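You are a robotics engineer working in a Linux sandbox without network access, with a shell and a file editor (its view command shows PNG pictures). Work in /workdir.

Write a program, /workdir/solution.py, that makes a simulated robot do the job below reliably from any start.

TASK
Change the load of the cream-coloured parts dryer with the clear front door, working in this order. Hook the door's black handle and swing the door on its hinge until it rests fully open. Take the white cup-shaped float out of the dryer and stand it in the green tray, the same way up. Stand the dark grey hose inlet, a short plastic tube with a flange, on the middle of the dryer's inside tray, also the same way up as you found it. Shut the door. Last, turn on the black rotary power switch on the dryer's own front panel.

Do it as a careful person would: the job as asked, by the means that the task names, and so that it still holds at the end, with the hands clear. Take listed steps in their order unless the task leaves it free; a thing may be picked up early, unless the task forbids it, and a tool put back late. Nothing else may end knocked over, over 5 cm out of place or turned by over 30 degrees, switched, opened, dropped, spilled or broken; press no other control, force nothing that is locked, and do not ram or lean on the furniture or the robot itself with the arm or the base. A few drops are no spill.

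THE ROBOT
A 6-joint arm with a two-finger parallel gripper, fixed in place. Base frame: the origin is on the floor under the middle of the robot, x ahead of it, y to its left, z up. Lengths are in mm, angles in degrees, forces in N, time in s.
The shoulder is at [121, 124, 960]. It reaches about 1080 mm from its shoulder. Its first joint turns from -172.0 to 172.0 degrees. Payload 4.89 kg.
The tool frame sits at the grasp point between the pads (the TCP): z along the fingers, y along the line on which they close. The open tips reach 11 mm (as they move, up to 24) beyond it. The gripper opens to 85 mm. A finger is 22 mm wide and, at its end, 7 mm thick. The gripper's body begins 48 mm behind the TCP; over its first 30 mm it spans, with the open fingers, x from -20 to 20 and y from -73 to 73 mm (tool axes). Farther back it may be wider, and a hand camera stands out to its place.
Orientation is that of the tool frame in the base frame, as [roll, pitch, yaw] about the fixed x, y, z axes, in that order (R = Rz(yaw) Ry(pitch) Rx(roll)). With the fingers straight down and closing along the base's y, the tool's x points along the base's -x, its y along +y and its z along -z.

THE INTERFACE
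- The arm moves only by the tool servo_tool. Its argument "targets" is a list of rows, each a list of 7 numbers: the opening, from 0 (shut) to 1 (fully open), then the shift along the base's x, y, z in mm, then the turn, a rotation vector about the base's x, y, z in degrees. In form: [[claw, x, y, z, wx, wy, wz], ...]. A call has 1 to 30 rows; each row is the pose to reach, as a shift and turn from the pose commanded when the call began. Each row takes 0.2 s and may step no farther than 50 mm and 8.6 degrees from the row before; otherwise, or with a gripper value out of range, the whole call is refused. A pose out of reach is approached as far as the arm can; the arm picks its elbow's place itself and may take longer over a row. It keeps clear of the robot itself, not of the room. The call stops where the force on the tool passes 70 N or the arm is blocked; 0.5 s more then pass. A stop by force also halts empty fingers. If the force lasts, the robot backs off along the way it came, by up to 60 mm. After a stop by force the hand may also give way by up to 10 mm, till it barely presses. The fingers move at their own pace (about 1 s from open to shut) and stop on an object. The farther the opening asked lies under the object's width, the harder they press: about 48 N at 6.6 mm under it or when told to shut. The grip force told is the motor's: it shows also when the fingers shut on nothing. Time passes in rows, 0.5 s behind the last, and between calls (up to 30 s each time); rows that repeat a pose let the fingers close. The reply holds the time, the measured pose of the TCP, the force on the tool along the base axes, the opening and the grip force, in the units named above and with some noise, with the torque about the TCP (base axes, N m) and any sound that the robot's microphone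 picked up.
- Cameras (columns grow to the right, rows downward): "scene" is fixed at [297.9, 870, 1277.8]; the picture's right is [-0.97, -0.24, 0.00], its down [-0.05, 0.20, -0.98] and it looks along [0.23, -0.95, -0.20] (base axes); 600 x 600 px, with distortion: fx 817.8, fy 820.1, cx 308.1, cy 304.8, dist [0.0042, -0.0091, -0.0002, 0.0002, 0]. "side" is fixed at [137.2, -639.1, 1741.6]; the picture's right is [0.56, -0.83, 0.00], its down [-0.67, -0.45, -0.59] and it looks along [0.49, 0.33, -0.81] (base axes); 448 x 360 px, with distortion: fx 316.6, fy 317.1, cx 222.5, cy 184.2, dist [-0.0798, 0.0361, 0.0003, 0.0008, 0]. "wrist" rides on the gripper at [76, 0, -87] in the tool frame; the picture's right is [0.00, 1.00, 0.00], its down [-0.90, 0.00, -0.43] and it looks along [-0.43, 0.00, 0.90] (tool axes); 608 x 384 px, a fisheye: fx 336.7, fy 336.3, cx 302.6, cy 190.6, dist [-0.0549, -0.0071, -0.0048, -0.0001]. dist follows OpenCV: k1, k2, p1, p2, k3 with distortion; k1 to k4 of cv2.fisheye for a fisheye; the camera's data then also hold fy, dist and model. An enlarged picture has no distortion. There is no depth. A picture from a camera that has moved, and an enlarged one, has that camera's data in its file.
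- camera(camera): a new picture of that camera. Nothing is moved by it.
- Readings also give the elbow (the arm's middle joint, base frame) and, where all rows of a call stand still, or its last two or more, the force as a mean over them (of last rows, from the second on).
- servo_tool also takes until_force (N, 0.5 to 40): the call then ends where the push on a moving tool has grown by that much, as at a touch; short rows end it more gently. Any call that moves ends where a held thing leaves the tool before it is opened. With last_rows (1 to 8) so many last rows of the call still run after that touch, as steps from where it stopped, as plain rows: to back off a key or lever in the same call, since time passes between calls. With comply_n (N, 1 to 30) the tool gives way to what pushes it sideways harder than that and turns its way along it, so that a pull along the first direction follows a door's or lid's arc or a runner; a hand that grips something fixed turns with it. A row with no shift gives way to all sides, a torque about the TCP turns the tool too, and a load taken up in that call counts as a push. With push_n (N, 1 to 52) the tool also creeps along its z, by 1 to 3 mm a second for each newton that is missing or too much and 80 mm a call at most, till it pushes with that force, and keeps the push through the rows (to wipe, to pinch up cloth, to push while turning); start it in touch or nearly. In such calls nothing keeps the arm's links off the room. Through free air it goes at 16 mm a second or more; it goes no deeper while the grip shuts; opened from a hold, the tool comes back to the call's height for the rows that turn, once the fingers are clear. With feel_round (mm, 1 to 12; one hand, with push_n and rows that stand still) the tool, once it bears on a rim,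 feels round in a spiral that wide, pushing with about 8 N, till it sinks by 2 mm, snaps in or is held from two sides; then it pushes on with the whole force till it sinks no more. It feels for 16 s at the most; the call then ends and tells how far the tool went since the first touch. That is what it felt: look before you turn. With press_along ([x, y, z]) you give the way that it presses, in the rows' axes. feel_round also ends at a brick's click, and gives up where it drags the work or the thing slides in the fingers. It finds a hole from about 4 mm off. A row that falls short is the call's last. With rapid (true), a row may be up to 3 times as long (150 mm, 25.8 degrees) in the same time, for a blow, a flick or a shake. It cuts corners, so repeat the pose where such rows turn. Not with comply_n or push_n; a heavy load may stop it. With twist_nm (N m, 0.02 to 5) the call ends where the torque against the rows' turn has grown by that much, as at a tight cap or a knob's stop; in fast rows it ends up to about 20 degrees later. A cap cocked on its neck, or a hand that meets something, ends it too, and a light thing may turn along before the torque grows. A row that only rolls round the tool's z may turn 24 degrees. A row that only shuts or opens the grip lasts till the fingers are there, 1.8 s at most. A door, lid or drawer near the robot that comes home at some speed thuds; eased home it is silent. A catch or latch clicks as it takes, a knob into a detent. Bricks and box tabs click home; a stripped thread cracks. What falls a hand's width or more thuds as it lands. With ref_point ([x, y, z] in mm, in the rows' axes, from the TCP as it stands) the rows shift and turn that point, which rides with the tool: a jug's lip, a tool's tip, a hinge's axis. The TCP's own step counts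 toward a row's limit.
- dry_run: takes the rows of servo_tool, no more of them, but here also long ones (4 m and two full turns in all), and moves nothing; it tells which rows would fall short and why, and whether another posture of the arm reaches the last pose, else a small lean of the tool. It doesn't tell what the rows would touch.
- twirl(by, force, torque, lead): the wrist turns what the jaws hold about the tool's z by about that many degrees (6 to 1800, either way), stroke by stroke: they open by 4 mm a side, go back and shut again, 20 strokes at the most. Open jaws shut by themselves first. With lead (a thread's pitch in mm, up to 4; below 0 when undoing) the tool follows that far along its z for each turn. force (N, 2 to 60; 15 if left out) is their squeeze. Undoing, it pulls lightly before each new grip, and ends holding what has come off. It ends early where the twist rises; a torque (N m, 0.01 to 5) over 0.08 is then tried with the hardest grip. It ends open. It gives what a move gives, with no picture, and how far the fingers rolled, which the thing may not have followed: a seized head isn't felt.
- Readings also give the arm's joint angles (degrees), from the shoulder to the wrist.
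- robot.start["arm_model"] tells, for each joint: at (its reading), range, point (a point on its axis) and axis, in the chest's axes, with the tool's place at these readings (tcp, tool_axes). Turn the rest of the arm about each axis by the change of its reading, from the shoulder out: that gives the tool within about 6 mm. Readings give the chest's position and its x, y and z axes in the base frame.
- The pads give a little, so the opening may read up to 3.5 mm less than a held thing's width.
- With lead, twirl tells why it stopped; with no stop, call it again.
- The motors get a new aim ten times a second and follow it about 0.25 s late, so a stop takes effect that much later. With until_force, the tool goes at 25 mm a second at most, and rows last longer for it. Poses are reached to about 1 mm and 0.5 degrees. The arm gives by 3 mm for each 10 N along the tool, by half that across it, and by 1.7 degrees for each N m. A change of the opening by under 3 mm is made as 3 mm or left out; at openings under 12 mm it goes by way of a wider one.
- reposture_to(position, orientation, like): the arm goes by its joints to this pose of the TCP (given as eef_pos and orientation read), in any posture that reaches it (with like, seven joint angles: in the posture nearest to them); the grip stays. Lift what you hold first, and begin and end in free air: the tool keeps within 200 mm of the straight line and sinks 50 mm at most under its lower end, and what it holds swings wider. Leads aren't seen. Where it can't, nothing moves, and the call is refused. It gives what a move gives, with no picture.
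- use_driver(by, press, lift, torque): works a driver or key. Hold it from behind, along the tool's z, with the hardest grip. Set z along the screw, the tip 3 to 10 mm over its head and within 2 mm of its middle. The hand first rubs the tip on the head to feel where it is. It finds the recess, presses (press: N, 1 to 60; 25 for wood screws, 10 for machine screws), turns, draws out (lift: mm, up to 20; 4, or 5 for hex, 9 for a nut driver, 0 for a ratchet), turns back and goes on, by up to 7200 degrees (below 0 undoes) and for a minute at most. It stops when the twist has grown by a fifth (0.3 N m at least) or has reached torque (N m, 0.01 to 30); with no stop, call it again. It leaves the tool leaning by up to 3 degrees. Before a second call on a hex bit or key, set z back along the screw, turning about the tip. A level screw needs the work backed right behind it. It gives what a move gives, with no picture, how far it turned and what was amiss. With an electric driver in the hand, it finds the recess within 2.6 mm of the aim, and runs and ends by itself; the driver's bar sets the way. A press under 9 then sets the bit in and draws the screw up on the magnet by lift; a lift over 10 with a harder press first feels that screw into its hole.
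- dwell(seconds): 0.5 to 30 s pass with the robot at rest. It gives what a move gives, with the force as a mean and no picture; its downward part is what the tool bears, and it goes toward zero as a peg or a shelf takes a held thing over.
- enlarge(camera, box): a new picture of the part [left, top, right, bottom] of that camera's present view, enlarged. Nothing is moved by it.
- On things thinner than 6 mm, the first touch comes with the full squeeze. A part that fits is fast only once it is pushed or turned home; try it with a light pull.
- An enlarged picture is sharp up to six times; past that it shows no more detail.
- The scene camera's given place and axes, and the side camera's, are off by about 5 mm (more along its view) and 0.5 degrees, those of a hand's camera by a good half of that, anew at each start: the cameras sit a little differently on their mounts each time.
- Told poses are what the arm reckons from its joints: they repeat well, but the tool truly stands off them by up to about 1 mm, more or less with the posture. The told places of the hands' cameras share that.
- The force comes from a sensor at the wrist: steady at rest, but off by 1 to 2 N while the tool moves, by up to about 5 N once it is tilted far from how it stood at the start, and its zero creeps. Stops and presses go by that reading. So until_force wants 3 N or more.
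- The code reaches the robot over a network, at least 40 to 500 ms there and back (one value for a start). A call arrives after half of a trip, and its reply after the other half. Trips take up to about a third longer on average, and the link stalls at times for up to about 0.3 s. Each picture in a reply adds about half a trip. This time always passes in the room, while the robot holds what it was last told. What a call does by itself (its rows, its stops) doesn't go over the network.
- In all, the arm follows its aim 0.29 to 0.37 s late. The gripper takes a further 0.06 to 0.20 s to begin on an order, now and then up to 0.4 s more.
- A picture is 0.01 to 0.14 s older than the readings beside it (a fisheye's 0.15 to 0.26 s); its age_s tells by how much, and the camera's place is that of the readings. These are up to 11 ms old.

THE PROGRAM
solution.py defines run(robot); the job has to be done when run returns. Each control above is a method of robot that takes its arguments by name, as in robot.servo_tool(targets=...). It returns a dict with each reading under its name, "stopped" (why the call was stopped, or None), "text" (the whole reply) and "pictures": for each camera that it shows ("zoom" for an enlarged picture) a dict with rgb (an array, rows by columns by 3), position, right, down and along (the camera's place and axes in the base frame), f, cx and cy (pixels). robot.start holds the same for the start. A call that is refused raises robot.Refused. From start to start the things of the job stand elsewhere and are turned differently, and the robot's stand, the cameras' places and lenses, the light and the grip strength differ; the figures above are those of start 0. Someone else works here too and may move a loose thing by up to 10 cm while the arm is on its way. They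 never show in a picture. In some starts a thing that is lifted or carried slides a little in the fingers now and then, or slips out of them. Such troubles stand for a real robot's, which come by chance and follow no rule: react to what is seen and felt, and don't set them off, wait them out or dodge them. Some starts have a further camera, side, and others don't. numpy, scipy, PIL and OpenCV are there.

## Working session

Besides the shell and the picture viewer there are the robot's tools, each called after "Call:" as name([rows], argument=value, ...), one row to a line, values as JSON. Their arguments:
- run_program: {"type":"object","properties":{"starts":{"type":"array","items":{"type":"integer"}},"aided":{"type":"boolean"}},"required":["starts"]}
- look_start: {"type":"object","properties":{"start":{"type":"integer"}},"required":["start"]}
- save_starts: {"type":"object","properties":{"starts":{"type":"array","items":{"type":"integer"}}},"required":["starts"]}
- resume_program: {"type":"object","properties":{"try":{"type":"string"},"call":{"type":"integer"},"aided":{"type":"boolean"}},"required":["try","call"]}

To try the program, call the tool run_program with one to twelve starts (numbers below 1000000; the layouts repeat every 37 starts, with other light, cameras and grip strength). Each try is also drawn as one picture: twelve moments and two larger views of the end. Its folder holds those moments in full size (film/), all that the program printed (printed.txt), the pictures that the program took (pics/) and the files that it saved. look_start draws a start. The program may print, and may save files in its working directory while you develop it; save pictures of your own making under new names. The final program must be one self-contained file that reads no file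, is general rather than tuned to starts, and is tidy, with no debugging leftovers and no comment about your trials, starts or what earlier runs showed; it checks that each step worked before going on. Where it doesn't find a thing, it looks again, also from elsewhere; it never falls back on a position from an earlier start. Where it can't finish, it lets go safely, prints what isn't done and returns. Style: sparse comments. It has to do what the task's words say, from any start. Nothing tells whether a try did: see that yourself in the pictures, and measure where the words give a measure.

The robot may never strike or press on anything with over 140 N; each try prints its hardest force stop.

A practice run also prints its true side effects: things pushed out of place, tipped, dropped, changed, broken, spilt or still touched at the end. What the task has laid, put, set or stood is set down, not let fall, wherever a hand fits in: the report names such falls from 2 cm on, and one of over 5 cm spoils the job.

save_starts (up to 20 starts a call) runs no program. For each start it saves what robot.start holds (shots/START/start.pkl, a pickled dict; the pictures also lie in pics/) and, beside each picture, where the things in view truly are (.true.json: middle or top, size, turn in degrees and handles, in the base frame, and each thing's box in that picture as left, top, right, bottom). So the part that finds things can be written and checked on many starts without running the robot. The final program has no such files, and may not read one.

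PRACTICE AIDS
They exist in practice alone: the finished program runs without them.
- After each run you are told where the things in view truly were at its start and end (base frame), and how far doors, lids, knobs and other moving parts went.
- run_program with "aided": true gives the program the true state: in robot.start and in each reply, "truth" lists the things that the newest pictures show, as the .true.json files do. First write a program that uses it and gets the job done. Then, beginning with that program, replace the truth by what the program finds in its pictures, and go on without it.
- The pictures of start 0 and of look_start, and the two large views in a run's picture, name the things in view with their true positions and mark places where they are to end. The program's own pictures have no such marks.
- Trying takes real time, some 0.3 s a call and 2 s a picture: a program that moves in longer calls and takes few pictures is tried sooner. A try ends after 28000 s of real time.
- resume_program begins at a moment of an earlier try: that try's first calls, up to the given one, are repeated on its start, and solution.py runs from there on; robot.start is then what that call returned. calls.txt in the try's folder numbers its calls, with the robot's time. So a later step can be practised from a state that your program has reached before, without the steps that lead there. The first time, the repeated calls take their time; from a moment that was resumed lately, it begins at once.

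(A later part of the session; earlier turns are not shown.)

View /workdir/dev/chk5.jpg

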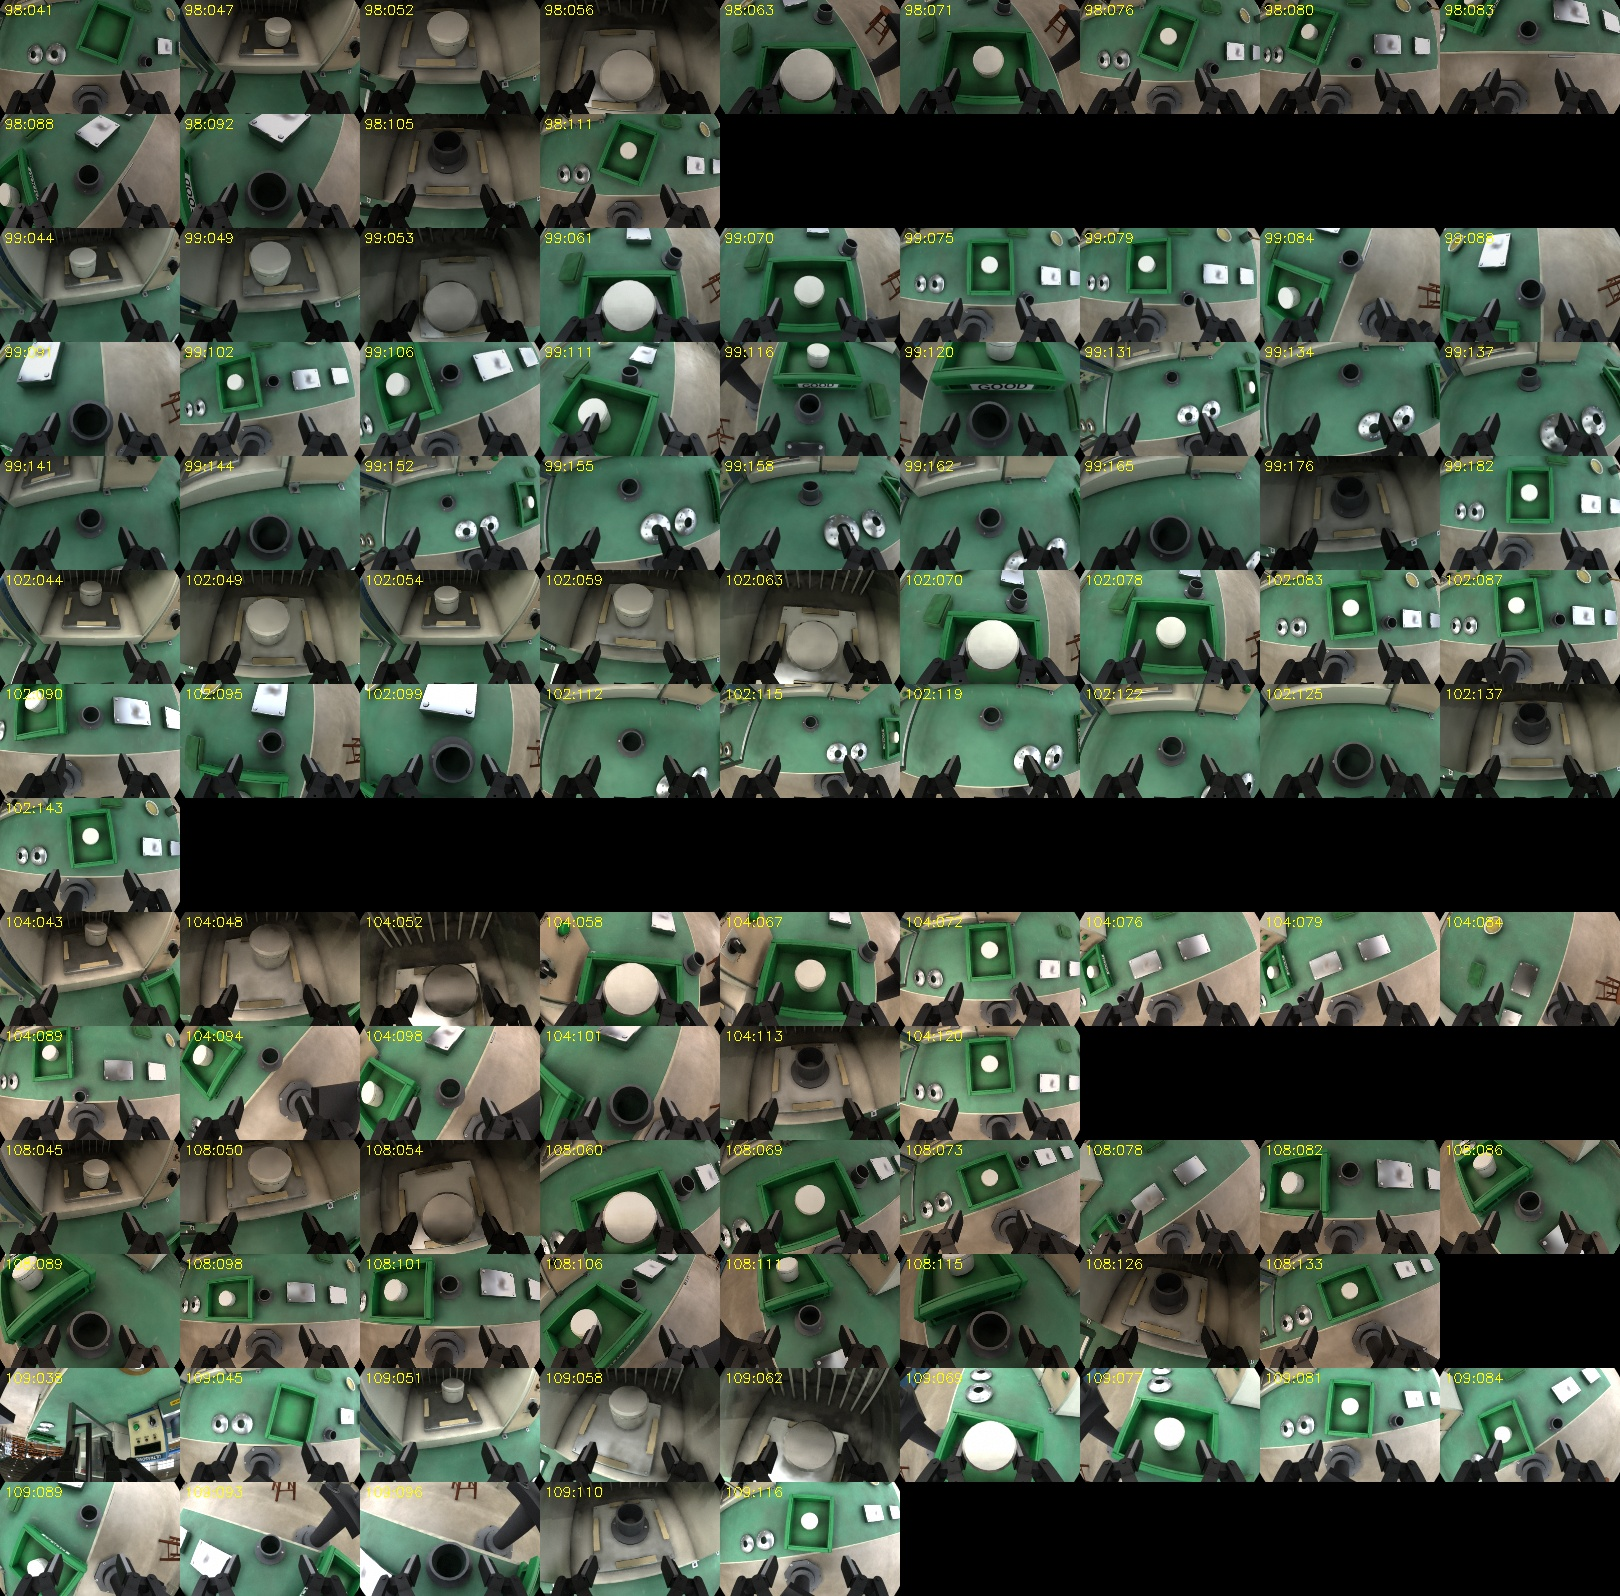

